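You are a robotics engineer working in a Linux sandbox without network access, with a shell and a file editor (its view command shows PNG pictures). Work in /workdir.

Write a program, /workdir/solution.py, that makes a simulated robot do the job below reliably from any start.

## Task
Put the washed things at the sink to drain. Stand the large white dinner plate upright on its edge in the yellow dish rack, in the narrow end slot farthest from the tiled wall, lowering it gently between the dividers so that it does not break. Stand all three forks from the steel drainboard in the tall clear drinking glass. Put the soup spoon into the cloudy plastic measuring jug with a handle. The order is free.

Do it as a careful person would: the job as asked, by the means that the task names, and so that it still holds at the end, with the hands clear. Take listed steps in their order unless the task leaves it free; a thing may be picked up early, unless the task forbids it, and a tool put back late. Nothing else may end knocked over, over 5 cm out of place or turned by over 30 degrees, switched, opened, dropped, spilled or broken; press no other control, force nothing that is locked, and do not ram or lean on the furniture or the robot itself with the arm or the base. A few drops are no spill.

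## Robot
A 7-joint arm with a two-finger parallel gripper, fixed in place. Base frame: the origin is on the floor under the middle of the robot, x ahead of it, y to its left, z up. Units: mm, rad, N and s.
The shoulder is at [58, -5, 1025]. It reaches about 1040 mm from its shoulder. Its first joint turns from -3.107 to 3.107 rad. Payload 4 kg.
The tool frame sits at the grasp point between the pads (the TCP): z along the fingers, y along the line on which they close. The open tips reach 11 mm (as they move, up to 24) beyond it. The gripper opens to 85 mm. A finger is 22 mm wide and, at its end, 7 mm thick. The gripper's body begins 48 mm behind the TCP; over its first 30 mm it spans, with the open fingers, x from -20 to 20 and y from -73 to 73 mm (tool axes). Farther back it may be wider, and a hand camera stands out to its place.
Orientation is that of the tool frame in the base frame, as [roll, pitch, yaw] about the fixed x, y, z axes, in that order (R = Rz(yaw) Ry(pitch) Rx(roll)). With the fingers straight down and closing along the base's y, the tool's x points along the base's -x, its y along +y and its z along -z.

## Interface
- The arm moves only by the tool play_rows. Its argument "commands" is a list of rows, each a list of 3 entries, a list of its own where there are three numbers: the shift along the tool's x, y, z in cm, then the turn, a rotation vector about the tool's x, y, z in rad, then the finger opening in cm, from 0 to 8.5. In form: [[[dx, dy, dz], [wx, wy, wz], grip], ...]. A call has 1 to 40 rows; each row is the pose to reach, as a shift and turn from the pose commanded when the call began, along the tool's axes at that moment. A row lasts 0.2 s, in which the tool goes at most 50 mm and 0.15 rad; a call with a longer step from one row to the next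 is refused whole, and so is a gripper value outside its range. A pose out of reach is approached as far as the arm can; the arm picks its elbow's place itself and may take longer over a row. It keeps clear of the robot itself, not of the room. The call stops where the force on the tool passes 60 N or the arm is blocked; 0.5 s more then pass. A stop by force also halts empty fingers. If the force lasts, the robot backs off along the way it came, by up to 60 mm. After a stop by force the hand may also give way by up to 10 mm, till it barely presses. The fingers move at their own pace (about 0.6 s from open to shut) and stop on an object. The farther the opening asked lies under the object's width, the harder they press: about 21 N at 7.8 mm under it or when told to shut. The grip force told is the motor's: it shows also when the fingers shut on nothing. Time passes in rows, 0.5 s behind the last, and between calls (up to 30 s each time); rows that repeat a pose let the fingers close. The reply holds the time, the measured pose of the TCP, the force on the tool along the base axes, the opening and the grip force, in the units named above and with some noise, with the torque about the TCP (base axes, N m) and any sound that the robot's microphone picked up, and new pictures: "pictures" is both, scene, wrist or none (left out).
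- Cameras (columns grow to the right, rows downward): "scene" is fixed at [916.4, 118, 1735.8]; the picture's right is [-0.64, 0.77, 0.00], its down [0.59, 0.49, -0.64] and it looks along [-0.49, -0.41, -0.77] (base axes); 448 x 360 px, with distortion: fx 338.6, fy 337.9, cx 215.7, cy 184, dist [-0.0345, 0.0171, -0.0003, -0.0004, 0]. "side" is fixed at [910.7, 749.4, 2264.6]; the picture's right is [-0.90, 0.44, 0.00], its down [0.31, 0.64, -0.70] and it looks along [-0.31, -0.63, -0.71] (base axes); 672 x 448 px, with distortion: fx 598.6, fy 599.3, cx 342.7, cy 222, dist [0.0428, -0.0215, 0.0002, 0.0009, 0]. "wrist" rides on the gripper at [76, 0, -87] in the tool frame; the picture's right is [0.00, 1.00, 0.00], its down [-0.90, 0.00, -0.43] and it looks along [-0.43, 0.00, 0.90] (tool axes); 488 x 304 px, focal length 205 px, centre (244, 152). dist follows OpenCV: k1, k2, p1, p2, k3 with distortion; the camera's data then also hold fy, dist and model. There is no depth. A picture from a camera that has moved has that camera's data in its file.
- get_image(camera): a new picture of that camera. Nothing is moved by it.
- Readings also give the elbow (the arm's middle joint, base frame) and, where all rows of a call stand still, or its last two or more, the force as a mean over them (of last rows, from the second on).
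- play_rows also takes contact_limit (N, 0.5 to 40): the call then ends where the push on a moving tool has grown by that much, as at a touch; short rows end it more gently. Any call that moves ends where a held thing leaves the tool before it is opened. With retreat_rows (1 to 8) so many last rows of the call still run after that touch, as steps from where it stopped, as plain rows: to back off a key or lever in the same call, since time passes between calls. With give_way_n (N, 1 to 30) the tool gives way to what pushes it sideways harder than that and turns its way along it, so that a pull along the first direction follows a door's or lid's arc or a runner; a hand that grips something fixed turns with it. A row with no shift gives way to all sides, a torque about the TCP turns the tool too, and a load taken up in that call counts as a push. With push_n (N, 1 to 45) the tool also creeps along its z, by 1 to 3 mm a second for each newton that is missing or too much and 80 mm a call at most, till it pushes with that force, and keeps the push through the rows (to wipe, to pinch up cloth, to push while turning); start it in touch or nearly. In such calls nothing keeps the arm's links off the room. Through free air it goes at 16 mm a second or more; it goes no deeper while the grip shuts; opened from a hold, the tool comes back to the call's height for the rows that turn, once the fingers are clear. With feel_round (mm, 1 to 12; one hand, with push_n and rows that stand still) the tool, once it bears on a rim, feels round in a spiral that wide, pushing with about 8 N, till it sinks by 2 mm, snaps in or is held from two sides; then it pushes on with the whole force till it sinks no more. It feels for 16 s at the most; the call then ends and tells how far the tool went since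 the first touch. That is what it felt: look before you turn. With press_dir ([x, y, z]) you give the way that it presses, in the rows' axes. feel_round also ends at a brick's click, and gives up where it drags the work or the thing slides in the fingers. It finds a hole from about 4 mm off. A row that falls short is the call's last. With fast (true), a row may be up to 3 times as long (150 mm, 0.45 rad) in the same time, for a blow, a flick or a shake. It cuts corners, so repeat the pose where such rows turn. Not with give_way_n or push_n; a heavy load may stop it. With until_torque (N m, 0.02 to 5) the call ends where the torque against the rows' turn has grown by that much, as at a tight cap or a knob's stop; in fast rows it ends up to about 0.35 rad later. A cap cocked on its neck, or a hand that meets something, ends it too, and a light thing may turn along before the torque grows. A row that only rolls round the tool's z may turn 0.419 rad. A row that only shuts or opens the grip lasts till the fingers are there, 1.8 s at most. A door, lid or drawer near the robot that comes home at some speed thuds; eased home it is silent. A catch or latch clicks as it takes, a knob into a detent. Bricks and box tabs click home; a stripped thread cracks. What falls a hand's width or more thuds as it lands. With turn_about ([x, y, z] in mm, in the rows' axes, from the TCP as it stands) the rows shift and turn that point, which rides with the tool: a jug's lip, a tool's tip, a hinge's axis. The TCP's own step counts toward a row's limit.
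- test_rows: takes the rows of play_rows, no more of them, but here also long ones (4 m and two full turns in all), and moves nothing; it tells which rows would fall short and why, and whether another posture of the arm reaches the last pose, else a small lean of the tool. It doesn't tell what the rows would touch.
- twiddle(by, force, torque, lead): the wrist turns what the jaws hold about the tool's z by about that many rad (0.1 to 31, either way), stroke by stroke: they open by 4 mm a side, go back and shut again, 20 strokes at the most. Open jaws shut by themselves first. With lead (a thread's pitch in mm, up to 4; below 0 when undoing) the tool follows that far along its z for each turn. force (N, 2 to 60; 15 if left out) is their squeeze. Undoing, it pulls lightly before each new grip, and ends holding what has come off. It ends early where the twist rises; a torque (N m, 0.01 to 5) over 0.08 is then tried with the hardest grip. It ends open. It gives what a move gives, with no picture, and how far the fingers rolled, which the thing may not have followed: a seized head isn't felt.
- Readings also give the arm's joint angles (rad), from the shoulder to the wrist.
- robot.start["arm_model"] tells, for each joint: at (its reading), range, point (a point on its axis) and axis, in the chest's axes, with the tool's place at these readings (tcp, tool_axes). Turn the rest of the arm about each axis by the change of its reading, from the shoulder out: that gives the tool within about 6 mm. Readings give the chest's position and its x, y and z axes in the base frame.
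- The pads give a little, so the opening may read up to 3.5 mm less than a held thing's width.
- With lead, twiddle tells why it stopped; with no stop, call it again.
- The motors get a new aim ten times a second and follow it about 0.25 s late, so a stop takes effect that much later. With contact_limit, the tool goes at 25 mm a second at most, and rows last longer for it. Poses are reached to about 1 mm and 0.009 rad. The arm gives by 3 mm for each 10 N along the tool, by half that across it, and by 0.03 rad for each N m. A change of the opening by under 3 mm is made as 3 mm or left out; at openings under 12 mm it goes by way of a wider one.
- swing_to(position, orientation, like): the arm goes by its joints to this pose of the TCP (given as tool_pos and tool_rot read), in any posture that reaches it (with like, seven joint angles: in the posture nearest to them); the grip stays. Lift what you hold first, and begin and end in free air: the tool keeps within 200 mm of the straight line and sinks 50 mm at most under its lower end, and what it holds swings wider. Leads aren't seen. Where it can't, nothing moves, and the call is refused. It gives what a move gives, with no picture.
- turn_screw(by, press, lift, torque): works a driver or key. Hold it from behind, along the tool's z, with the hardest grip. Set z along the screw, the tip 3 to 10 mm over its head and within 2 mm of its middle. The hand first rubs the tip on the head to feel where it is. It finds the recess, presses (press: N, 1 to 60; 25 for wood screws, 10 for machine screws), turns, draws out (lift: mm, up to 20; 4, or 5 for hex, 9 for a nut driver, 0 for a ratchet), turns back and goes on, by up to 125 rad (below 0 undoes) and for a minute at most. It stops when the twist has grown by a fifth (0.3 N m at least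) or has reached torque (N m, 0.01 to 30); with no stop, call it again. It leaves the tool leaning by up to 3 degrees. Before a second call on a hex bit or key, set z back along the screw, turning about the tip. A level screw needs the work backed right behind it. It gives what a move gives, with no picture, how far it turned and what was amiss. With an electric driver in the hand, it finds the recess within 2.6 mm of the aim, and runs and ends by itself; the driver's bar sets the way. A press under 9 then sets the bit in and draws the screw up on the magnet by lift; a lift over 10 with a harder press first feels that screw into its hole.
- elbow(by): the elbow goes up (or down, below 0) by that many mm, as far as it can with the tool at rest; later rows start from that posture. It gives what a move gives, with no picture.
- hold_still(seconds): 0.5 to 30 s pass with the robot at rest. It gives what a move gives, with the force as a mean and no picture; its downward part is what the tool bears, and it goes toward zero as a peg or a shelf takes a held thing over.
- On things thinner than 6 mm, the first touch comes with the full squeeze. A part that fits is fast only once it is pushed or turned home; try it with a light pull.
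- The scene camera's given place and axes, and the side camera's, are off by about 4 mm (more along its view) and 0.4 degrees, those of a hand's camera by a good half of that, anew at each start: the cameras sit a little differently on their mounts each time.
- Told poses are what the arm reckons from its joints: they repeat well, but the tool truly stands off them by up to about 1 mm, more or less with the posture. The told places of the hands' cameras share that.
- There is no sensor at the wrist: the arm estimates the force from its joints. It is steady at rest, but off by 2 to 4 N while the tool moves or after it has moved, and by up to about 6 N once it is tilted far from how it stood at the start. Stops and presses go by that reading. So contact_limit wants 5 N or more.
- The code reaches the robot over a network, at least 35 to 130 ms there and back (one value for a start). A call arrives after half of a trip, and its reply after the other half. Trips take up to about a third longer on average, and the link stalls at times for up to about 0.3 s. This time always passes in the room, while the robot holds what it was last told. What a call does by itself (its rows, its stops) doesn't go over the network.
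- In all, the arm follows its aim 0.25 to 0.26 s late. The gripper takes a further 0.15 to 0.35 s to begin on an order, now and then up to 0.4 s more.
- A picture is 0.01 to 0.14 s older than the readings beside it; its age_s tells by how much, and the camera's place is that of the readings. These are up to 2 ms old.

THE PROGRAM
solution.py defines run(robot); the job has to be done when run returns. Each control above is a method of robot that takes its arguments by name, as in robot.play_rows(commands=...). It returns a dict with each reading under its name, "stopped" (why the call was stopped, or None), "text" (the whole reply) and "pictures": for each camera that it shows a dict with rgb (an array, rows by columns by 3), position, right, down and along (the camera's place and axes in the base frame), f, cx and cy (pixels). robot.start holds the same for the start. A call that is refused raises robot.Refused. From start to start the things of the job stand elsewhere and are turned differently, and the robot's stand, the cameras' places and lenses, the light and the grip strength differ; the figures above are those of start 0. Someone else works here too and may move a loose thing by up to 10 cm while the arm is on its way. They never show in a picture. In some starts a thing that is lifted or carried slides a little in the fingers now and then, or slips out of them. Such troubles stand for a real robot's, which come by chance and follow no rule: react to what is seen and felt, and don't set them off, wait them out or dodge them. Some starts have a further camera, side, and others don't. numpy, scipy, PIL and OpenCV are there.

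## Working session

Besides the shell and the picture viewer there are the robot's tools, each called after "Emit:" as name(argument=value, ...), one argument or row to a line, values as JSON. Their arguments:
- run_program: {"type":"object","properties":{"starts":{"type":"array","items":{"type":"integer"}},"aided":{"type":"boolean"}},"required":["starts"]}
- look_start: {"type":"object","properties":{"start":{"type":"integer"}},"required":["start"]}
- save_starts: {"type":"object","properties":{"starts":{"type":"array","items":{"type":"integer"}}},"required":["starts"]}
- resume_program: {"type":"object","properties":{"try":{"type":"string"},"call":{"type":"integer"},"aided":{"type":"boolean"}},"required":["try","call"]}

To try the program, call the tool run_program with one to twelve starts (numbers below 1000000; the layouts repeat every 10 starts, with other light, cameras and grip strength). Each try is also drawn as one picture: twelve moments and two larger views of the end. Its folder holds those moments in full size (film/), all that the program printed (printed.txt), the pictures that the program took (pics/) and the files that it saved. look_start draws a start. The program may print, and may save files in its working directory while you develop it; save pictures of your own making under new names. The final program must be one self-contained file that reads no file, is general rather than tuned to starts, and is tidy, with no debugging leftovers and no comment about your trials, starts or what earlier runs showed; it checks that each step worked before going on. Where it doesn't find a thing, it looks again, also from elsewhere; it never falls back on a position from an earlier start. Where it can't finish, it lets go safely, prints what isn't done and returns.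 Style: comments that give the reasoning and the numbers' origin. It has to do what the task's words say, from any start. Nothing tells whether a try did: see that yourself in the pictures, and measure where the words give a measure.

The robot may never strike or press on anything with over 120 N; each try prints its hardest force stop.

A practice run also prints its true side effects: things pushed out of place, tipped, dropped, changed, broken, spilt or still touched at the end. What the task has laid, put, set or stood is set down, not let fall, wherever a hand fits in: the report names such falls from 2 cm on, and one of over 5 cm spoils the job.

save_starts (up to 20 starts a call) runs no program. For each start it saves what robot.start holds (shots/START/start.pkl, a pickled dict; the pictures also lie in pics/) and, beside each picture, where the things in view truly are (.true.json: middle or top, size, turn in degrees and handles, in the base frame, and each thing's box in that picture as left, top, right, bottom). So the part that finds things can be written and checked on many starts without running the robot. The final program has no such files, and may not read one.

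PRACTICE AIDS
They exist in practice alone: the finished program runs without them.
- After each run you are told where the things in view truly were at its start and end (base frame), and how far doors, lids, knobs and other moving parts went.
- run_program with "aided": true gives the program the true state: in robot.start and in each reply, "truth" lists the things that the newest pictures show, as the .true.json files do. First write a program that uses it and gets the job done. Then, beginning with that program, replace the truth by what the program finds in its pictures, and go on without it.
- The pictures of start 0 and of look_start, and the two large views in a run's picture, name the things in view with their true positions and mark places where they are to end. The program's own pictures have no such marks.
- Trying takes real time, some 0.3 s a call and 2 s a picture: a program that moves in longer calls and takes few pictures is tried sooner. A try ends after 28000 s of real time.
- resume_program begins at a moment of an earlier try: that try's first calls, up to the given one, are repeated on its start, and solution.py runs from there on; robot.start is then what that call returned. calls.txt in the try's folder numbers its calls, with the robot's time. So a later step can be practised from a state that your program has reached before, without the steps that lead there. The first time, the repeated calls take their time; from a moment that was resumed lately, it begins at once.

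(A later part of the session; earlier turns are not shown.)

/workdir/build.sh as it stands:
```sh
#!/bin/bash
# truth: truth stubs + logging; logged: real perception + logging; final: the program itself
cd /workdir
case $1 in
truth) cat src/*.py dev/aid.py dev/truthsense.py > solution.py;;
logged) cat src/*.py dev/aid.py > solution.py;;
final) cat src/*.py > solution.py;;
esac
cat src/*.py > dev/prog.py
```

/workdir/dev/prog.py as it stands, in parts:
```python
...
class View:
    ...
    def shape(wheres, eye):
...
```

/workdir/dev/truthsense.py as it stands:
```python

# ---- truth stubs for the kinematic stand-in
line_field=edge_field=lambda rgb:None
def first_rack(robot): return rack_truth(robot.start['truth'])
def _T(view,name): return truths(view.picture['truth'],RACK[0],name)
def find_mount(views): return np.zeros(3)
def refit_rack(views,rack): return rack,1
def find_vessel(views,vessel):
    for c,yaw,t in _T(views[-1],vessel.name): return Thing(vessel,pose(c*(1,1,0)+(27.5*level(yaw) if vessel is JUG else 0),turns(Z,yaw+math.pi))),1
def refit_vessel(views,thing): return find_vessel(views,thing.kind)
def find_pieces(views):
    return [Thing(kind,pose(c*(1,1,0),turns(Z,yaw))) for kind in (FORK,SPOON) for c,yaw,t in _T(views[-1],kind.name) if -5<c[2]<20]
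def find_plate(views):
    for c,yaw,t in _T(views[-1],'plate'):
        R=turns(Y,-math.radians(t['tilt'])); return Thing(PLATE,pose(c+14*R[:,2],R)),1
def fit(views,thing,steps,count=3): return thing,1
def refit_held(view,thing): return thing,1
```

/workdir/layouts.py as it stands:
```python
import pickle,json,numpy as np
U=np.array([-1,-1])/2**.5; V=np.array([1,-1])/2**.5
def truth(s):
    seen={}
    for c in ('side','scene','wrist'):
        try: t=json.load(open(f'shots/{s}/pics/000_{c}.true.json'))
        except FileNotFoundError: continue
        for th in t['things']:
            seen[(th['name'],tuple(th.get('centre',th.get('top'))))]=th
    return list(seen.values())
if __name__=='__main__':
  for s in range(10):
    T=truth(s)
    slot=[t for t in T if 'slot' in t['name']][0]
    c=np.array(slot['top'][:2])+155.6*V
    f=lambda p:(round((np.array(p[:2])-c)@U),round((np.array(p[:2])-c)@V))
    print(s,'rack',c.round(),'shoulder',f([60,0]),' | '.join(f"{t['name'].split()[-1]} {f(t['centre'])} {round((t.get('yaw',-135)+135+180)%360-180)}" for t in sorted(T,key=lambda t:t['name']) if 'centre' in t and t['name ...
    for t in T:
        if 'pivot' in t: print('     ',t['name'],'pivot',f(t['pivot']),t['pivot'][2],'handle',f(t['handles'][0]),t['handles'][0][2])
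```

```bash
cd /workdir && sed -n 1,320p src/80_job.py
```

```text
# --------------------------------------------------------------------------
# The job
# --------------------------------------------------------------------------

# A way to get at a piece; onward is the posture that is to follow it.
Pick = namedtuple("Pick", "piece grip way onward cost")


class Job:
    def __init__(self, robot):
        self.arm = Arm(robot, first_rack(robot))
        self.planner = self.arm.planner
        self.random = np.random.default_rng(1)
        self.rack, self.plate = np.eye(4), None     # their poses
        self.vessels = {}       # the pose of each
        self.pieces = []        # the cutlery that lies on the board; empty: it has to be surveyed
        self.stowed = {GLASS: 0, JUG: 0}
        self.leaning = {}       # the heading toward which the handles lean in each vessel
        self.held = None        # the thing in the fingers, placed in the tool's frame
        self.board = 0.0        # the height at which the pads last felt the board
        self.back = []          # the poses through which the hand gets back into free air
        self.eyes = []          # the places from which it has looked
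        self.failures = 0       # troubles since the last success

    # ---- knowing where things are

    def mark(self):
        """Enter the loose things among the planner's obstacles."""
        obstacles = self.planner.obstacles = fittings(self.rack)
        for vessel, where in self.vessels.items():
            obstacles[vessel.name] = [drum(where, vessel.mouth + 4, 0, vessel.height)]
            if vessel is JUG:
                handle = place(where, JUG_HANDLE)
                obstacles[vessel.name] += [rod(a, b, 12) for a, b in zip(handle, handle[1:])]
            if self.stowed[vessel]:
                obstacles["handles in " + vessel.name] = [
                    drum(where, vessel.mouth + 25, vessel.height, vessel.height + 50)]
        for piece in self.pieces:
            ends = place(piece.where, [(-88, 0, 2), (20, 0, 5), (48, 0, 0), (80, 0, 0)])
            obstacles[id(piece)] = [rod(*ends[:2], 10), rod(*ends[2:], piece.kind.stations[:, 1].max())]
        if self.plate is not None:
            obstacles["plate"] = [drum(self.plate, PLATE_RADIUS, -PLATE_DEPTH, 0)]

    def peer(self, spots, height=0, wanted=(1,), onward=None):
        """Go where the camera best shows things of this height at the spots, each as much
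        as it is wanted, and take a picture. A place just looked from is a poor choice."""
        count, spots = 700, np.reshape(spots, (-1, 3))
        aims = spots[self.random.choice(len(spots), count, p=wanted / np.sum(wanted))] + height / 2 * Z
        heading, spin, far, up, aside = self.random.uniform(
            (0, 0, 50, 290, -0.6), (2 * math.pi, 2 * math.pi, 260, 440, 0.6), (count, 5)).T
        eyes = aims * (1, 1, 0) + far[:, None] * level(heading) + up[:, None] * Z
        # The aim goes into the upper part of the picture, which the fingers leave free.
        gaze = pose(CAMERA[:3, 3], turns(X, aside) @ axes((-0.2, 0, 0.98), X))
        tools = pose(eyes, axes(aims - eyes, level(spin))) @ inverse(gaze)
        gain = sight(tools, spots, height, bool(self.held)) @ wanted
        costs = 8 * (1 - gain / gain.max())
        for eye in self.eyes[-4:]:
            costs += np.maximum(150 - np.linalg.norm(eyes - eye, axis=1), 0) / 40
        if not self.carry(tools[gain > 0, None], costs[gain > 0], onward):
            raise Trouble("the arm finds no place to look from")
        view = self.arm.look()
        self.eyes.append(view.eye)
        return view

    def unveiled(self, views, jug=True):
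        """The views without what the jug and the held thing cover."""
        balls = carried(self.vessels[JUG], vessel_balls(JUG)) if jug and JUG in self.vessels else np.zeros((0, 4))
        return [view.without(np.vstack([balls, carried(view.tool, self.arm.load)])) for view in views]

    def look_at_rack(self):
        """Find the rack and the plate that lies on it, to 2 mm.

        The first look also sets the hand camera's mount and the frame of reckoning."""
        arm, views = self.arm, []
        arm.grip(85)
        spots = place(self.rack, grid((-120, 230), (-200, 130), 40, RACK_TOP).reshape(-1, 3))
        for _ in range(3):
            views += [self.peer(spots, 0, np.ones(len(spots))) for _ in range(2)]
            if self.plate is None:
                arm.mount = arm.mount + find_mount(views)
                views = [arm.view(view.picture, view.gap) for view in views]
            (rack, rack_seen), (plate, plate_seen) = refit_rack(views, self.rack), find_plate(views)
            if rack_seen > 0.25 and plate_seen > 0.5:
                if self.plate is None:
                    arm.reframe(arm.to_base @ rack)
                    self.plate = inverse(rack) @ plate.where
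                else:
                    self.rack, self.plate = rack, plate.where
                return self.mark()
        raise Trouble("the plate is not to be seen lying on the rack")

    def locate(self, vessel, views=(), onward=None):
        """Make sure of a vessel's place: fresh pictures have to bear out an earlier estimate.

        The glass mostly scores 0.4 and more. Chance gives up to 0.33 in one picture and less
        in several, so each further look lowers the bar."""
        views, guess = list(views), self.vessels.get(vessel)
        for looks in range(7):
            if views:
                found, score = (None, 0) if guess is None else refit_vessel(views, Thing(vessel, guess))
                if score > 0.38 - 0.02 * looks:
                    self.vessels[vessel] = found.where
                    return self.mark()
                guess = find_vessel(views, vessel)[0].where
            views += self.unveiled([self.peer(guess[:3, 3], vessel.height, onward=onward)], vessel is GLASS)
        raise Trouble(f"the {vessel.name} is not to be seen")

    def missing(self, vessel):
        """How many of a vessel's pieces are neither in it nor seen lying."""
        return WANTED[vessel] - self.stowed[vessel] - sum(piece.kind.vessel is vessel for piece in self.pieces)

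    def survey(self):
        """Find all that is on the drainboard. Eight pictures show each part of it about three
        times; while a piece is missing, more are taken."""
        self.arm.grip(85)
        spots = grid((BOARD_X[0] + 40, BOARD_X[1] - 30), (BOARD_Y[0] + 20, BOARD_Y[1] - 40), 35).reshape(-1, 3)
        views, wanted = [], np.ones(len(spots))
        for count in (8, 4, 4):
            for height in (GLASS.height, 0) * (count // 2):
                views.append(self.peer(spots, height, wanted))
                wanted *= 1 - 0.35 * sum(sight(views[-1].tool[None], spots, z, False)[0] for z in (0, GLASS.height))
            self.locate(JUG, views)
            plain = self.unveiled(views)
            self.pieces = find_pieces(plain)
            # The strong edges of cutlery could pass for the glass's faint ones.
            for view, piece in itertools.product(plain, self.pieces):
                view.hide(carried(piece.where, cutlery_balls(piece.kind)))
            self.locate(GLASS, plain)
            if all(self.missing(vessel) <= 0 for vessel in WANTED):
                break

    # ---- moving and holding

    def carry(self, ways, costs, onward=None):
        """Swing to the beginning of the handiest way, which is then self.way. Returns whether
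        that worked. A held piece stays over the board if it can, in case it slips."""
        rules = [None]
        if self.held:
            rules.insert(0, lambda tools: over_board((tools @ self.held.where)[..., :3, 3], 20))
        self.back = []
        for rule in rules:
            number = self.arm.reach(ways, costs, rule, onward)
            self.check_grip()
            if number is not None:
                self.way = ways[number]
                return True
        return False

    def move(self, *goals, **options):
        """A straight move that has to arrive."""
        arrived = self.arm.line(*goals, **options)
        self.check_grip()
        if not arrived:
            raise Trouble(f"a move ended early ({self.arm.reply['stopped'] or 'out of reach'})")

    def hold(self, thing):
        self.held = thing
        self.arm.load = np.zeros((0, 4)) if thing is None else carried(
            thing.where, plate_balls() if thing.kind is PLATE else cutlery_balls(thing.kind))

    def check_grip(self):
        """Nothing here is thinner than 2.4 mm, so shut fingers have lost their load."""
        if self.held and self.arm.gap < 1:
            name = self.held.kind.name
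            self.hold(None)
            raise Trouble(f"the {name} has slipped out of the fingers")

    def check_seat(self):
        """See how the held thing sits in the fingers (it scores 0.4 and more). Returns how far it has slid."""
        self.check_grip()
        seen, score = refit_held(self.arm.look(), self.held)
        if score < 0.28:
            raise Trouble(f"the {self.held.kind.name} does not sit in the fingers as it should")
        before = self.arm.load
        self.hold(seen)
        return np.linalg.norm(self.arm.load - before, axis=1).max()

    def feel_board(self, tool):
        """Lower the pads until they touch the board, then ease off by a millimetre."""
        arm = self.arm
        self.move(shifted(tool, (self.board + 6) * Z), contact_limit=8)
        if arm.line(shifted(tool, (self.board - 6) * Z), step=1, contact_limit=5):
            raise Trouble("the fingers do not find the board")
        height = arm.tool[2, 3] - tool[2, 3]
        if height > self.board + 4:
            raise Trouble("the fingers have landed on something")
        self.board = height
        self.move(shifted(tool, (height + 1) * Z))

    # ---- planning for cutlery

    def free_descents(self, piece, grip, shift=(0, 0, 0)):
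        """The ways down to a grip on a piece (or beside it by shift) that are free for the
        hand and, if the fingers are to close on it, for the piece on the way up."""
        planner, skip, balls = self.planner, (id(piece),), hand_balls(grip.opening)
        ways = descents(shifted(piece.where @ grip.tool, shift), planner.chain.points[1])
        ways = ways[planner.hand_room(ways, balls[PAD_BALLS:], skip).min(1) > 4]
        free = planner.hand_room(ways, balls[:PAD_BALLS], skip + ("counter",)).min(1) > 2
        if grip.opening:
            load = carried(inverse(grip.tool), cutlery_balls(piece.kind))
            room = planner.hand_room(ways, load, skip + ("counter",))
            free &= room.min(1) > np.minimum(4, room[:, -1] - 1)
            balls = np.vstack([balls, load])
        return ways[free & (planner.swing_room(ways[:, 0], balls) > 16)]

    def picks(self, piece, grips, pull=None):
        """The picks of a piece with these grips that the arm can follow. With pull, their
        ways go on by that shift and from there up again."""
        options = [(grip, way) for grip in grips for way in self.free_descents(piece, grip)]
        if pull is not None:
            options = [(grip, np.concatenate([way, [shifted(way[-1], pull / 2)], up[::-1]])) for grip, way in options
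                       if self.planner.hand_room(shifted(way[-1], pull / 2), hand_balls(0), (id(piece), "counter")) > 4
                       for up in self.free_descents(piece, grip, pull)]
        if not options:
            return []
        grips, ways = zip(*options)
        number, q, cost = self.planner.postures(np.array(ways), hand_balls(30))
        cost += 0.5 * travel(self.arm.joints, q[:, 0]) + [
            grips[k].cost + np.linalg.norm(ways[k][0, :2, 3] - ways[k][6, :2, 3]) / 300 for k in number]
        return [Pick(piece, grips[k], ways[k], q[n, 0], cost[n]) for n, k in enumerate(number)]

    def insertions(self, thing):
        """Ways of the tool that put a held piece into its vessel, and their costs.
        Each ends with the hand's way back."""
        vessel, balls = thing.kind.vessel, hand_balls(30)
        centre, inside = self.vessels[vessel][:3, 3], min(self.stowed[vessel], 2)
        skip = ("handles in " + vessel.name,)
        ways, costs = [], []
        for turn in np.radians(np.arange(-60, 61, 15) if inside else np.arange(0, 360, 15)):
            heading = turn + self.leaning.get(vessel, 0)
            # A later piece comes to stand on the heads of those before it.
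            for lift in 2 + 3 * inside + np.arange(0, 13, 4):
                way = insertion(thing.kind, centre, heading, lift) @ inverse(thing.where)
                way = np.concatenate([way, [shifted(way[-1], 70 * Z - 50 * level(heading))]])
                if (self.planner.hand_room(way, balls, skip).min() > 1
                        and self.planner.hand_room(way, balls, skip + (vessel.name,)).min() > 12):
                    ways.append(way)
                    costs.append(lift / 8 + 3 * abs(turn) * bool(inside))
                    break
        return np.reshape(ways, (-1, 5, 4, 4)), np.array(costs)

    def onward(self, thing):
        """The postures from which a held piece can go into its vessel, and their costs."""
        ways, costs = self.insertions(thing)
        number, q, cost = self.planner.postures(ways, hand_balls(30))
        return q[:, 0], cost + costs[number]

    def stowing_picks(self, pieces):
        """The picks from which these pieces can go straight into their vessels."""
        found = []
        for kind in CUTLERY:
            alike = [piece for piece in pieces if piece.kind is kind]
            for grip in stowing_grips(kind) if alike else ():
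                q, cost = self.onward(Thing(kind, inverse(grip.tool)))
                for pick in (pick for piece in alike if len(q) for pick in self.picks(piece, [grip])):
                    costs = cost + travel(pick.onward, q)
                    found.append(pick._replace(onward=q[np.argmin(costs)], cost=pick.cost + costs.min()))
        return found

    def raking_picks(self, piece):
        """The ways to draw a piece sideways, at best to where it can be stowed from."""
        found = []
        for side, far in itertools.product((1, -1), (40, 75, 110)):
            pull = side * far * piece.where[:3, 1]
            path = pose(np.linspace(0.2, 1, 8)[:, None] * pull) @ piece.where
            if (self.planner.hand_room(path, cutlery_balls(piece.kind), (id(piece), "counter")).min() > 3
                    and over_board(place(path[-1], [100 * X, -100 * X]), 10).all()):
                after = Thing(piece.kind, shifted(path[-1], -8 * unit(pull)))
                ease = 0 if self.stowing_picks([after]) else 2 if self.picks(after, shifting_grips(piece.kind)) else 8
                found += [pick._replace(onward=None, cost=pick.cost + ease - far / 200)
                          for pick in self.picks(piece, rakes(side), pull)]
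        return found

    def choose(self, picks):
        """The cheapest pick. After troubles chance has a say, so that not the same is tried over and over."""
        return min(picks, key=lambda pick: pick.cost + min(self.failures, 3) * self.random.random())

    # ---- handling cutlery

    def come_down(self, pick):
        """Bring the pads down to the board at a piece, looking at it anew at each stage.
        Returns its pose."""
        arm, piece = self.arm, pick.piece
        name = piece.kind.name
        arm.grip(pick.grip.opening)
        if not self.carry(pick.way[None], 0, pick.onward):
            raise Trouble(f"the arm finds no way to the {name}")
        self.back = pick.way[[6, 0]]
        for stage in range(3):
            view, = self.unveiled([arm.look()])
            # From high up it may be out of sight. Else it scores over 0.5, and under 0.4 if it is amiss.
            if stage or view.evidence(*SHAPES[name](piece.where, view.eye))[1].mean() > 0.5:
                piece, score = fit([view], piece, (2, 1, 0, 0, 0, 0.01), 11)
                if score < 0.42 or apart(piece.where, pick.piece.where)[0] > 12:
                    raise Trouble(f"the {name} is no longer where it was")
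            tool = piece.where @ pick.grip.tool
            if stage == 0:
                self.move(shifted(tool, 25 * Z), contact_limit=8)
            elif stage == 1:
                self.feel_board(tool)
        if abs((inverse(arm.tool) @ tool)[1, 3]) > 4:
            raise Trouble(f"the {name} has been touched on the way down")
        return shifted(piece.where, self.board * Z)

    def take(self, pick):
        """Pick a piece off the board."""
        arm, kind = self.arm, pick.piece.kind
        lying = self.come_down(pick)
        arm.grip(0)
        # The handles are 7 to 19 mm wide.
        if not 5 < arm.gap < pick.grip.opening - 9:
            raise Trouble(f"the fingers have shut to {arm.gap:.0f} mm, which is not the {kind.name}'s width")
        # Closing has drawn the piece into the plane between the pads.
        seat = pick.grip.tool.copy()
        seat[[0, 2], 3] = (inverse(lying) @ arm.tool)[[0, 2], 3]
        self.hold(Thing(kind, inverse(seat)))
        self.pieces = [other for other in self.pieces if other is not pick.piece]
        self.mark()
```

```bash
cd /workdir && sed -n 321,620p src/80_job.py; cat dev/allfake.sh; cat dev/fake.py
```

```text
        self.move(*pose(pick.way[[6, 0], :3, 3] - pick.way[7, :3, 3]) @ arm.aim, step=12)

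    def rake(self, pick):
        """Draw a piece out of a place where the hand cannot close on it."""
        self.come_down(pick)
        start = shifted(self.arm.aim, 2 * Z)
        ahead, *up = pose(pick.way[[9, 10, -1], :3, 3] - pick.way[7, :3, 3]) @ start
        self.move(start, ahead, contact_limit=8)
        self.back, self.pieces = up, []
        # The fingers come off the piece before they rise.
        self.move(shifted(ahead, 6 * unit(start[:3, 3] - ahead[:3, 3])), *up, step=10)

    def lay_down(self):
        """Lay the held piece on a free part of the board where it is easy to take again."""
        arm, kind = self.arm, self.held.kind
        tool, opening = inverse(self.held.where), arm.gap + 10
        corners = [(x, y, finger_tip(opening)) for x in (-11, 11) for y in (-opening / 2 - 7, opening / 2 + 7)]
        grip = Grip(shifted(tool, max(0, -place(tool, corners)[:, 2].min()) * Z), opening, 0)
        x, y, heading = self.random.uniform((300, -200, 0), (600, 200, 2 * math.pi), (300, 3)).T
        wheres = pose(np.column_stack([x, y, 0 * x]), turns(Z, heading))
        rooms = self.planner.hand_room(wheres, cutlery_balls(kind), ("counter",))
        fine = (rooms > 20) & over_board(place(wheres, [100 * X, -100 * X]), 20).all(-1)
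        spots = [Thing(kind, where) for where in wheres[fine]]
        again = self.stowing_picks(spots)
        options = [(way, min((pick.cost for pick in again if pick.piece is spot), default=20) + max(70 - room, 0) / 25)
                   for spot, room in zip(spots, rooms[fine]) for way in self.free_descents(spot, grip)]
        if not options or not self.carry(*(np.array(column) for column in zip(*options))):
            raise Trouble(f"the arm finds no place to lay the {kind.name} down")
        way = self.way
        self.back = way[[6, 0]]
        self.move(way[6], contact_limit=8)
        # The first touch, of the piece or of the pads, ends the way down.
        arm.line(shifted(way[7], (self.board + 1) * Z), step=2, contact_limit=5)
        self.pieces.append(Thing(kind, way[7] @ inverse(grip.tool)))
        arm.grip(opening)
        self.hold(None)
        self.move(way[6], way[0])
        self.mark()

    def enter(self):
        """Bring the held piece half way into its vessel. Returns the whole way."""
        arm, kind = self.arm, self.held.kind
        self.check_seat()
        q, cost = self.onward(self.held)
        self.locate(kind.vessel, onward=q[np.argmin(cost + travel(arm.joints, q))] if len(q) else None)
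        for _ in range(3):
            seat = self.held.where
            if not self.carry(*self.insertions(self.held)):
                raise Trouble(f"the arm cannot bring the {kind.name} into the {kind.vessel.name}")
            if self.check_seat() < 8:
                break
        path = self.way @ seat      # that of the piece, which stays as it is when the seat changes
        self.back = self.way[1::-1]
        self.move(*path[:2] @ inverse(self.held.where), step=10)
        self.check_seat()
        way = path @ inverse(self.held.where)
        self.back = way[2::-1]
        self.move(way[1], way[2], contact_limit=6)
        return way

    def stow(self):
        """Stand the held piece in its vessel."""
        arm, vessel = self.arm, self.held.kind.vessel
        way = self.enter()
        # Only from here does the camera show the vessel again. It mostly scores over 0.22
        # and an empty place mostly less; in doubt it is looked for anew.
        if fit(self.unveiled([arm.look()], False), Thing(vessel, self.vessels[vessel]), (1, 1, 0, 0, 0, 0), 9)[1] < 0.22:
            self.move(way[1], way[0], step=10)
            way = self.enter()
        try:
            self.move(shifted(way[3], 20 * Z), contact_limit=6)
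            arm.line(way[3], step=1.5, contact_limit=5)     # the tip may touch down earlier
            arm.grip(30)
            self.hold(None)
        finally:
            if not self.held:
                self.stowed[vessel] += 1
                self.leaning[vessel] = math.atan2(way[3, 1, 2], way[3, 0, 2])
        self.back = [way[4], shifted(way[4], 50 * Z)]
        self.move(*self.back, step=10)
        self.mark()

    def clear_board(self):
        """One step with the cutlery. Returns True once a survey finds none lying."""
        if self.plate is None:
            self.look_at_rack()
        if self.held:
            self.lay_down()
            self.pieces = []
        if not self.pieces:
            self.survey()
            if not self.pieces:
                return True
        if picks := self.stowing_picks(self.pieces):
            self.take(self.choose(picks))
            self.stow()
            self.failures = 0
        elif picks := [pick for piece in self.pieces for pick in self.picks(piece, shifting_grips(piece.kind))]:
            self.take(self.choose(picks))
            self.lay_down()
        elif picks := [pick for piece in self.pieces for pick in self.raking_picks(piece)]:
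            self.rake(self.choose(picks))
        else:
            raise Trouble("the hand cannot get at the cutlery that is left")
        return False

    # ---- the plate

    def plate_ways(self):
        """Ways of the tool from beside the plate's rim to its place in the slot, and their costs."""
        flat = inverse(self.rack) @ pose(self.plate[:3, 3], axes(self.plate[:3, 2], self.rack[:3, 0]))
        ways, costs = [], []
        # Held steeper than the rim slopes, the lower finger's linkage can clear the hoops.
        # The best side is that over the aisle's front end, where the slot is.
        for azimuth, steeper in itertools.product(range(0, 360, 6), (6, 10, 14)):
            cost = steeper / 8 + abs(azimuth - 234) / 6
            azimuth, pitch = math.radians(azimuth), RIM_SLOPE + math.radians(steeper)
            grip = shifted(flat @ plate_grip(azimuth, pitch), 3 * Z)
            back = grip @ pose(-42 * Z)
            inward = self.rack @ np.concatenate([[shifted(back, 110 * Z), back], between(back, grip, 3),
                                                 [shifted(grip, 55 * Z)]])
            if self.planner.hand_room(inward, hand_balls(PLATE_OPENING), ("plate",)).min() < 3:
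                continue
            load = carried(inverse(plate_grip(azimuth, RIM_SLOPE)), plate_balls())
            heading = azimuth - math.pi
            for x, y in ((90, -170), (40, -180), (40, -110)):
                stages = np.array([(heading, pitch, *grip[:2, 3]), (heading, math.pi / 2, x, y),
                                   (-math.pi / 2, math.pi / 2, x, y),
                                   (-math.pi / 2, math.pi / 2 + RIM_SLOPE, 0, SLOT_BACK - 25)])
                steps = np.concatenate([np.linspace(a, b, 7)[1:] for a, b in zip(stages, stages[1:])])
                turning = self.rack @ np.array([hanging(*step, load) for step in steps])
                if self.planner.hand_room(turning, np.vstack([hand_balls(5), load]), ("plate",)).min() > 15:
                    down = shifted(turning[-1], -(RACK_TOP + 25 - RACK_FLOOR) * Z)
                    ways.append(np.concatenate([inward[[0, 1, 4, 5]], turning, [down]]))
                    costs.append(cost + min(self.failures, 3) * self.random.random())
        return np.reshape(ways, (-1, 23, 4, 4)), np.array(costs)

    def take_plate(self):
        """Close the fingers on the plate's rim. Returns the way on from there."""
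        arm, plate = self.arm, Thing(PLATE, self.plate)
        arm.grip(PLATE_OPENING)
        if not self.carry(*self.plate_ways()):
            raise Trouble("the arm finds no way to take the plate")
        way = self.way
        self.back = way[1::-1]
        for stage, step in ((1, 20), (2, 3)):
            plate, score = fit([arm.look()], plate, (1.5, 1.5, 1.5, 0.01, 0.01, 0), 5)
            shift = plate.where[:3, 3] - self.plate[:3, 3]
            if score < 0.45 or np.linalg.norm(shift) > 8:
                raise Trouble("the plate is no longer where it was")
            self.move(shifted(way[stage], shift), step=step, contact_limit=8)
        arm.grip(0)
        if not 2 < arm.gap < 9:
            raise Trouble("the fingers have not closed on the plate's rim")
        self.hold(Thing(PLATE, inverse(plate_grip(0, RIM_SLOPE))))
        self.planner.obstacles.pop("plate")
        return np.concatenate([[arm.aim], way[3:-1]])

    def lower_plate(self):
        """Set the plate down in the slot that it hangs over, with its back against the hoops.

        Left to tip back by more than a few degrees, it would slide out at the foot."""
        arm = self.arm
        now = inverse(self.rack) @ arm.aim @ self.held.where
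        upright = Rot.align_vectors([-Y], [now[:3, 2]])[0].as_matrix() @ now[:3, :3]

        def tool(clear, height):
            """The plate clear mm from the hoops behind it and height over the rack's floor."""
            middle = (0, SLOT_BACK - PLATE_DEPTH - clear, RACK_FLOOR + PLATE_RADIUS + height)
            return self.rack @ pose(middle, upright) @ inverse(self.held.where)

        # The slot is 16 mm wider than the plate. If that meets a hoop, it tries to either side.
        for clear in (8, 3, 13):
            self.move(tool(clear, RACK_TOP + 10), step=8, rest=3)
            self.back = [arm.aim]
            if arm.line(tool(clear, 14), contact_limit=7):
                break
            self.check_grip()
        else:
            raise Trouble("the plate does not go into the slot")
        self.move(tool(1, 14), step=2, rest=3)
        # The floor takes over the plate's 5 N of weight.
        hanging_force = arm.force[2]
        for height in range(12, -20, -2):
            self.move(tool(1, height), step=1, rest=3)
            if arm.force[2] > hanging_force + 3:
                return
        raise Trouble("the plate does not reach the rack's floor")

    def rack_plate(self):
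        """Stand the plate in the end slot. Returns True once it is seen standing there."""
        arm = self.arm
        self.look_at_rack()
        way = self.take_plate()
        try:
            self.move(shifted(way[0], 15 * Z), step=3, rest=0)
            self.move(way[1], step=8)
            self.check_seat()
            self.back = []
            self.move(*way[2:], step=15)
            self.check_seat()
            self.lower_plate()
        except Trouble:
            if self.held:       # it goes back the way it came, to where it lay
                self.withdraw()
                nearest = np.argmin([sum(np.multiply(apart(tool, arm.aim), (1, 200))) for tool in way])
                arm.line(*way[max(nearest, 1):0:-1], step=15)
                arm.line(way[0], step=2, contact_limit=7)
                arm.grip(PLATE_OPENING)
                self.hold(None)
                self.back = self.way[1::-1]
            raise
        placed = arm.tool @ self.held.where
        for opening in (12, 24, 50):
            arm.grip(opening)
        self.hold(None)
        self.plate = placed
        self.mark()
        self.back = [arm.aim @ pose(-70 * Z)]
        self.move(*self.back, step=10)
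        views = [arm.look()]
        for _ in range(3):
            plate, score = fit(views, Thing(PLATE, placed @ pose(-8 * Z)), (6, 6, 4, 0.04, 0.04, 0), 7)
            own = inverse(self.rack) @ plate.where
            # Between the hoops it can lean by 16 degrees at the most.
            if score > 0.4 and own[1, 2] < -0.93 and HOOP_Y[0] < own[1, 3] < HOOP_Y[1] and own[2, 3] < 150:
                return True
            views.append(self.peer(placed[:3, 3]))
        raise Trouble("the plate is not seen standing in the slot")

    # ---- the whole

    def withdraw(self):
        """After a trouble, get the hand back into free air the way it came."""
        arm = self.arm
        if self.held is None and arm.opening == 0 and arm.gap > 1:
            arm.grip(arm.gap + 14)
        for goal in self.back:
            if goal[2, 3] > arm.aim[2, 3] + 2:
                arm.line(goal, contact_limit=15)
        self.back = []

    def persist(self, step, patience):
        """Repeat a step until it is done. Returns False after so many troubles in a row."""
        self.failures = 0
        for _ in range(40):
            try:
                if step():
                    return True
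            except Trouble as trouble:
                print(f"Trouble: {trouble}.")
                self.withdraw()
                self.failures += 1
                if self.failures == patience:
                    break
                if not self.held:
                    self.pieces = []
        return False

    def free_hand(self):
        if self.held:
            self.lay_down()
        return True

    def work(self):
        undone = []
        cleared = self.persist(self.clear_board, 7)
        for vessel, name in ((GLASS, "forks"), (JUG, "spoon")):
            if not cleared or self.stowed[vessel] < WANTED[vessel]:
                undone.append(f"{self.stowed[vessel]} of {WANTED[vessel]} {name} put into the {vessel.name}")
        if not (self.persist(self.free_hand, 4) and self.persist(self.rack_plate, 5)):
            undone.append("the plate does not stand in the end slot")
        print("Not done: " + "; ".join(undone) if undone else "All done.")


def run(robot):
    try:
        Job(robot).work()
    except Trouble as trouble:
        print(f"Nothing is done: {trouble}.")
export OMP_NUM_THREADS=1 OPENBLAS_NUM_THREADS=1
for s in "$@"; do echo $s; done | xargs -P2 -I{} sh -c 'python /workdir/dev/fake.py {} > /tmp/fake{}.txt 2>&1'
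for s in "$@"; do echo "== $s: $(grep -hE '\] (TAKE |RAKE|LAY|SURVEY)|azimuth' /tmp/f$s/log.txt | sed -E 's/^\[[^]]*\] //; s/ cost.*//; s/ gap.*//; s/TAKE //; s/ +/ /g' | tr '\n' ';' | cut -c1-600)"; grep -v RAKED /tmp/fake$s.txt | sort | uniq -c | cut -c1-200|tail -8; done
"""A kinematic stand-in for the robot, to catch plain errors offline."""
import sys,pickle,copy,numpy as np,math
sys.path.insert(0,'/workdir')
import solution as S
from layouts import truth
from scipy.spatial.transform import Rotation as Rot
class Fake:
    class Refused(Exception): pass
    def __init__(s,n):
        s.start=pickle.load(open(f'/workdir/shots/{n}/start.pkl','rb')); s.T=copy.deepcopy(truth(n)); s.start['truth']=s.T
        s.chain=S.Chain(s.start,np.eye(4)); s.q=np.array(s.start['joint angles']); s.tool=S.pose(s.start['tool_pos'],Rot.from_euler('xyz',s.start['tool_rot']).as_matrix())
        s.gap=85; s.t=0; s.held=None; s.F=0
    def reply(s,stop=None):
        if s.held:
            t,rel=s.held; w=s.tool@rel; t['centre']=w[:3,3].tolist(); t['yaw']=math.degrees(math.atan2(w[1,0],w[0,0]))
        return {'time':s.t,'tool_pos':s.tool[:3,3].tolist(),'tool_rot':Rot.from_matrix(s.tool[:3,:3]).as_euler('xyz').tolist(),'joint angles':s.q.tolist(),'finger_gap':s.gap,'contact_force':[0,0,s.F],'stopped':stop,'text':'','grip_force':0}
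    def play_rows(s,commands,**o):
        first=s.tool; stop=None
        for d,w,g in commands:
            s.tool=first@S.pose(np.array(d)*10,Rot.from_rotvec(w).as_matrix()); s.t+=.2
            low=S.place(s.tool,[(a*11,b*(s.gap/2+7),S.finger_tip(s.gap)) for a in(1,-1) for b in (1,-1)])[:,2].min()
            if low<850 and 'contact_limit' in o: stop='touch'; break
        q,sp=s.chain.solve(s.tool,s.q[2],np.sign(s.q[5])); assert sp>0,(q,sp); s.q=q
        if g==0 and not s.held and (s.tool[2,3]>1010 or s.gap==0):
            s.gap=0
            d=s.tool[:3,3]-first[:3,3]
            if s.tool[2,3]<890 and first[2,3]<890 and np.hypot(*d[:2])>30:
                t=min((t for t in s.T if 'fork' in t['name'] or 'spoon' in t['name']),key=lambda t:np.linalg.norm(t['centre']-first[:3,3])); t['centre']=(t['centre']+d*(1,1,0)*(1-8/np.linalg.norm(d))).tolist(); print('RAKED',d.round())
        elif g==0 and not s.held:
            t=min((t for t in s.T if any(k in t['name'] for k in('fork','spoon','plate'))),key=lambda t:np.linalg.norm(t['centre']-s.tool[:3,3]) if 'plate' not in t['name'] else abs(np.linalg.norm(t['centre']-s.tool[:3,3])-114)*3+30)
            rel=S.inverse(s.tool)@S.pose(t['centre'],S.turns(S.Z,math.radians(t['yaw']))); s.held=(t,rel)
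            s.gap=5 if 'plate' in t['name'] else 2*S.profile(S.FORK,S.inverse(rel)[0,3])[0]
        elif g>0:
            if s.held and s.held[0]['centre'][2]<875: s.held[0]['centre'][2]=857
            s.held=None; s.gap=g*10
        s.F=5 if s.held and 'plate' in s.held[0]['name'] and s.tool[2,3]<1095 else 0
        return s.reply(stop)
    def hold_still(s,seconds): return s.reply()
    def swing_to(s,position,orientation,like):
        s.t+=np.abs(s.q-like).max()/.33; s.q=np.array(like); s.tool=S.pose(position,Rot.from_euler('xyz',orientation).as_matrix()); return s.reply()
    def get_image(s,camera):
        p=dict(s.start['pictures']['wrist']); c=s.tool@S.CAMERA; p.update(position=c[:3,3],right=c[:3,0],down=c[:3,1],along=c[:3,2])
        return {'pictures':{camera:p},'truth':copy.deepcopy(s.T)}
if __name__=='__main__':
    import os; os.chdir('/workdir'); f=Fake(int(sys.argv[1])); os.makedirs(f'/tmp/f{sys.argv[1]}',exist_ok=True); os.chdir(f'/tmp/f{sys.argv[1]}'); S.run(f); os.remove('shots.pkl')
```

```bash
cd /workdir && python - <<'E'
s=open('dev/truthsense.py').read()
s=s.replace("line_field=edge_field=lambda rgb:None","STUB=True\nline_field=lambda rgb:None\nedge_field=lambda rgb:np.zeros(rgb.shape[:2]+(2,),'f4')")
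open('dev/truthsense.py','w').write(s)
E
./build.sh truth; time bash dev/allfake.sh 5 9 0 1
```

```text
== 5: SURVEY;spoon [ 474. -193.] 0deg at x -54 lean 42;fork [477. -63.] 0deg at x -3 lean 0;LAY_DOWN;fork [ 448. -170.] 17deg at x -54 lean 42;fork [477. 2.] 0deg at x -83 lean 18;LAY_DOWN;fork [457. -77.] 113deg at x -54 lean 42;SURVEY;SURVEY;SURVEY;SURVEY;SURVEY;SURVEY; azimuth 227;
      1 Not done: 2 of 3 forks put into the glass; 1 of 1 spoon put into the jug
      7 Trouble: the hand cannot get at the cutlery that is left.
      1 [358 t433] END pictures 97 cpu 28
== 9: SURVEY;spoon [ 474. -193.] 0deg at x -54 lean 42;fork [ 511. -129.] 9deg at x -56 lean 28;RAKE fork [618. 182.] 100deg at x 0 lean 28;SURVEY;fork [518. 165.] 100deg at x -28 lean 18;LAY_DOWN;fork [582. -97.] 84deg at x -54 lean 42;RAKE fork [375. 131.] 144deg at x 3 lean 12;SURVEY;RAKE fork [415. 185.] 144deg at x 3 lean 28;SURVEY;RAKE fork [355. 102.] 144deg at x 3 lean 12;SURVEY;RAKE fork [415. 185.] 144deg at x 3 lean 28;SURVEY;RAKE fork [355. 102.] 144deg at x 3 lean 12;SURVEY;RAKE fork [415. 185.] 144deg at x 3 lean 28;SURVEY;RAKE fork [355. 102.] 144deg at x 3 lean 12;SURVEY;RAKE fork [4
      1 Not done: 2 of 3 forks put into the glass; 1 of 1 spoon put into the jug
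      1 [1461 t1712] END pictures 434 cpu 368
== 0: SURVEY;spoon [ 474. -192.] 0deg at x -55 lean 35;fork [ 470. -130.] -177deg at x -3 lean 0;LAY_DOWN;fork [ 399. -123.] 36deg at x -54 lean 42;fork [552. 32.] -85deg at x -3 lean 0;LAY_DOWN;fork [ 447. -196.] -1deg at x -54 lean 42;RAKE fork [608. -65.] -87deg at x 3 lean 28;SURVEY;fork [541. -69.] -87deg at x -3 lean 0;LAY_DOWN;fork [ 455. -141.] 8deg at x -54 lean 42;SURVEY; azimuth 227;
      1 All done.
      1 [298 t331] END pictures 79 cpu 31
== 1: SURVEY;fork [371. 18.] -39deg at x -3 lean 0;LAY_DOWN;fork [456. -16.] -26deg at x -54 lean 42;spoon [ 431. -158.] 15deg at x -3 lean 0;LAY_DOWN;spoon [428. -19.] -14deg at x -55 lean 35;fork [511. 117.] -83deg at x -5 lean 18;LAY_DOWN;fork [449. -2.] 112deg at x -54 lean 42;fork [609. -54.] 101deg at x -5 lean 18;LAY_DOWN;fork [ 504. -127.] 112deg at x -54 lean 42;SURVEY; azimuth 227;
      1 All done.
      1 [280 t325] END pictures 71 cpu 38
real	6m9.506s
user	7m37.394s
sys	0m9.205s
```

```bash
cd /workdir && cat layouts.py; cat dev/off.py; ls shots/5 shots/5/pics
```

```text
import pickle,json,numpy as np
U=np.array([-1,-1])/2**.5; V=np.array([1,-1])/2**.5
def truth(s):
    seen={}
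    for c in ('side','scene','wrist'):
        try: t=json.load(open(f'shots/{s}/pics/000_{c}.true.json'))
        except FileNotFoundError: continue
        for th in t['things']:
            seen[(th['name'],tuple(th.get('centre',th.get('top'))))]=th
    return list(seen.values())
if __name__=='__main__':
  for s in range(10):
    T=truth(s)
    slot=[t for t in T if 'slot' in t['name']][0]
    c=np.array(slot['top'][:2])+155.6*V
    f=lambda p:(round((np.array(p[:2])-c)@U),round((np.array(p[:2])-c)@V))
    print(s,'rack',c.round(),'shoulder',f([60,0]),' | '.join(f"{t['name'].split()[-1]} {f(t['centre'])} {round((t.get('yaw',-135)+135+180)%360-180)}" for t in sorted(T,key=lambda t:t['name']) if 'centre' in t and t['name']!='dish rack'))
    for t in T:
        if 'pivot' in t: print('     ',t['name'],'pivot',f(t['pivot']),t['pivot'][2],'handle',f(t['handles'][0]),t['handles'][0][2])
import sys; sys.path.insert(0,'/workdir/dev')
from fake import *
from solution import *
np.set_printoptions(suppress=True,linewidth=200,precision=2)
def job(n):
    f=Fake(n); S.RACK[0]=rack_truth(f.T)
    j=S.JOB[0]=Job(logged(f)); j.look_at_rack(); j.survey()
    return j
def why(j,tools,balls,skip=()):
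    out={}
    for name,parts in j.planner.obstacles.items():
        if name in skip: continue
        for k,d in enumerate(parts):
            r=(d(place(tools,balls[:,:3]))-balls[:,3]); 
            if r.min()<6: out[f'{name if isinstance(name,str) else "piece"}{k}']=(round(r.min()),*[int(i) for i in np.unravel_index(r.argmin(),r.shape)])
    return out
shots/5:
pics
start.pkl

shots/5/pics:
000_scene.json
000_scene.png
000_scene.true.json
000_side.json
000_side.png
000_side.true.json
000_wrist.json
000_wrist.png
000_wrist.true.json
```

```bash
cd /workdir && python layouts.py | grep -v pivot; grep -E "RAKE|TAKE|LAY" /tmp/f9/log.txt | head -12
```

```text
0 rack [ 690. -226.] shoulder (286, -605) plate (108, -28) 0 | fork (552, 32) -85 | fork (608, -65) -87 | fork (470, -130) -177 | jug (402, 155) 70 | spoon (474, -192) 0 | glass (356, -23) -120
1 rack [ 620. -226.] shoulder (236, -556) plate (109, -28) 0 | fork (511, 117) -83 | fork (371, 18) -39 | fork (609, -54) 101 | jug (329, 237) -156 | spoon (431, -158) 15 | lever (-125, 169) 0 | glass (288, -123) 4
2 rack [ 655. -190.] shoulder (286, -555) plate (110, -28) 0 | fork (420, 161) 56 | fork (467, -100) 176 | fork (612, -96) 87 | casing (955, -110) 0 | jug (284, 260) -91 | spoon (475, -192) 0 | glass (294, -163) -103
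3 rack [ 584. -190.] shoulder (236, -505) plate (109, -27) 0 | fork (593, 71) 58 | fork (477, -62) 0 | fork (386, -129) 1 | jug (334, 3) -180 | spoon (480, -216) 8 | glass (308, -218) 98
4 rack [ 690. -155.] shoulder (336, -555) plate (108, -28) 0 | fork (584, 68) 30 | fork (421, 23) -103 | fork (569, -158) 12 | jug (317, 212) -10 | spoon (353, -223) 176 | glass (316, -69) -38
5 rack [ 620. -226.] shoulder (236, -556) plate (109, -28) 0 | fork (477, 2) 0 | fork (477, -63) 0 | fork (634, -139) -71 | jug (557, 112) -153 | spoon (474, -193) 0 | glass (325, -86) -25
6 rack [ 690. -155.] shoulder (336, -555) plate (108, -28) 0 | hood (954, -87) 0 | fork (554, 12) -1 | fork (477, -62) 0 | fork (477, -127) 0 | casing (954, -110) 0 | jug (416, 133) -168 | spoon (474, -193) 0 | glass (308, -200) 129
7 rack [ 655. -191.] shoulder (286, -556) plate (109, -28) 0 | fork (536, 83) 69 | fork (338, 16) -149 | fork (477, -129) 0 | jug (345, 174) -18 | spoon (474, -193) 0 | glass (322, -108) 143
8 rack [ 655. -191.] shoulder (286, -556) plate (109, -28) 0 | fork (584, 146) -142 | fork (342, -22) 178 | fork (431, -81) -171 | jug (384, 193) -69 | spoon (474, -193) 0 | glass (317, -202) -58
9 rack [ 655. -191.] shoulder (286, -556) plate (109, -28) 0 | hood (954, -87) 0 | fork (618, 182) 100 | fork (375, 131) 144 | fork (511, -129) 9 | casing (954, -111) 0 | jug (484, -14) 179 | spoon (474, -193) 0 | glass (310, -94) 101
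[32 t34] TAKE spoon [ 474. -193.] 0deg at x -54 lean 42 cost 1.2
[58 t60] TAKE fork [ 511. -129.] 9deg at x -56 lean 28 cost 2.6
[86 t87] RAKE fork [618. 182.] 100deg at x 0 lean 28 cost 5.1
[123 t132] TAKE fork [518. 165.] 100deg at x -28 lean 18 cost 1.8
[138 t150] LAY_DOWN
[145 t162] TAKE fork [582. -97.] 84deg at x -54 lean 42 cost 2.8
[174 t196] RAKE fork [375. 131.] 144deg at x 3 lean 12 cost 8.2
[209 t239] RAKE fork [415. 185.] 144deg at x 3 lean 28 cost 8.3
[246 t280] RAKE fork [355. 102.] 144deg at x 3 lean 12 cost 7.9
[280 t317] RAKE fork [415. 185.] 144deg at x 3 lean 28 cost 8.1
[316 t364] RAKE fork [355. 102.] 144deg at x 3 lean 12 cost 8.0
[351 t403] RAKE fork [415. 185.] 144deg at x 3 lean 28 cost 8.2
```

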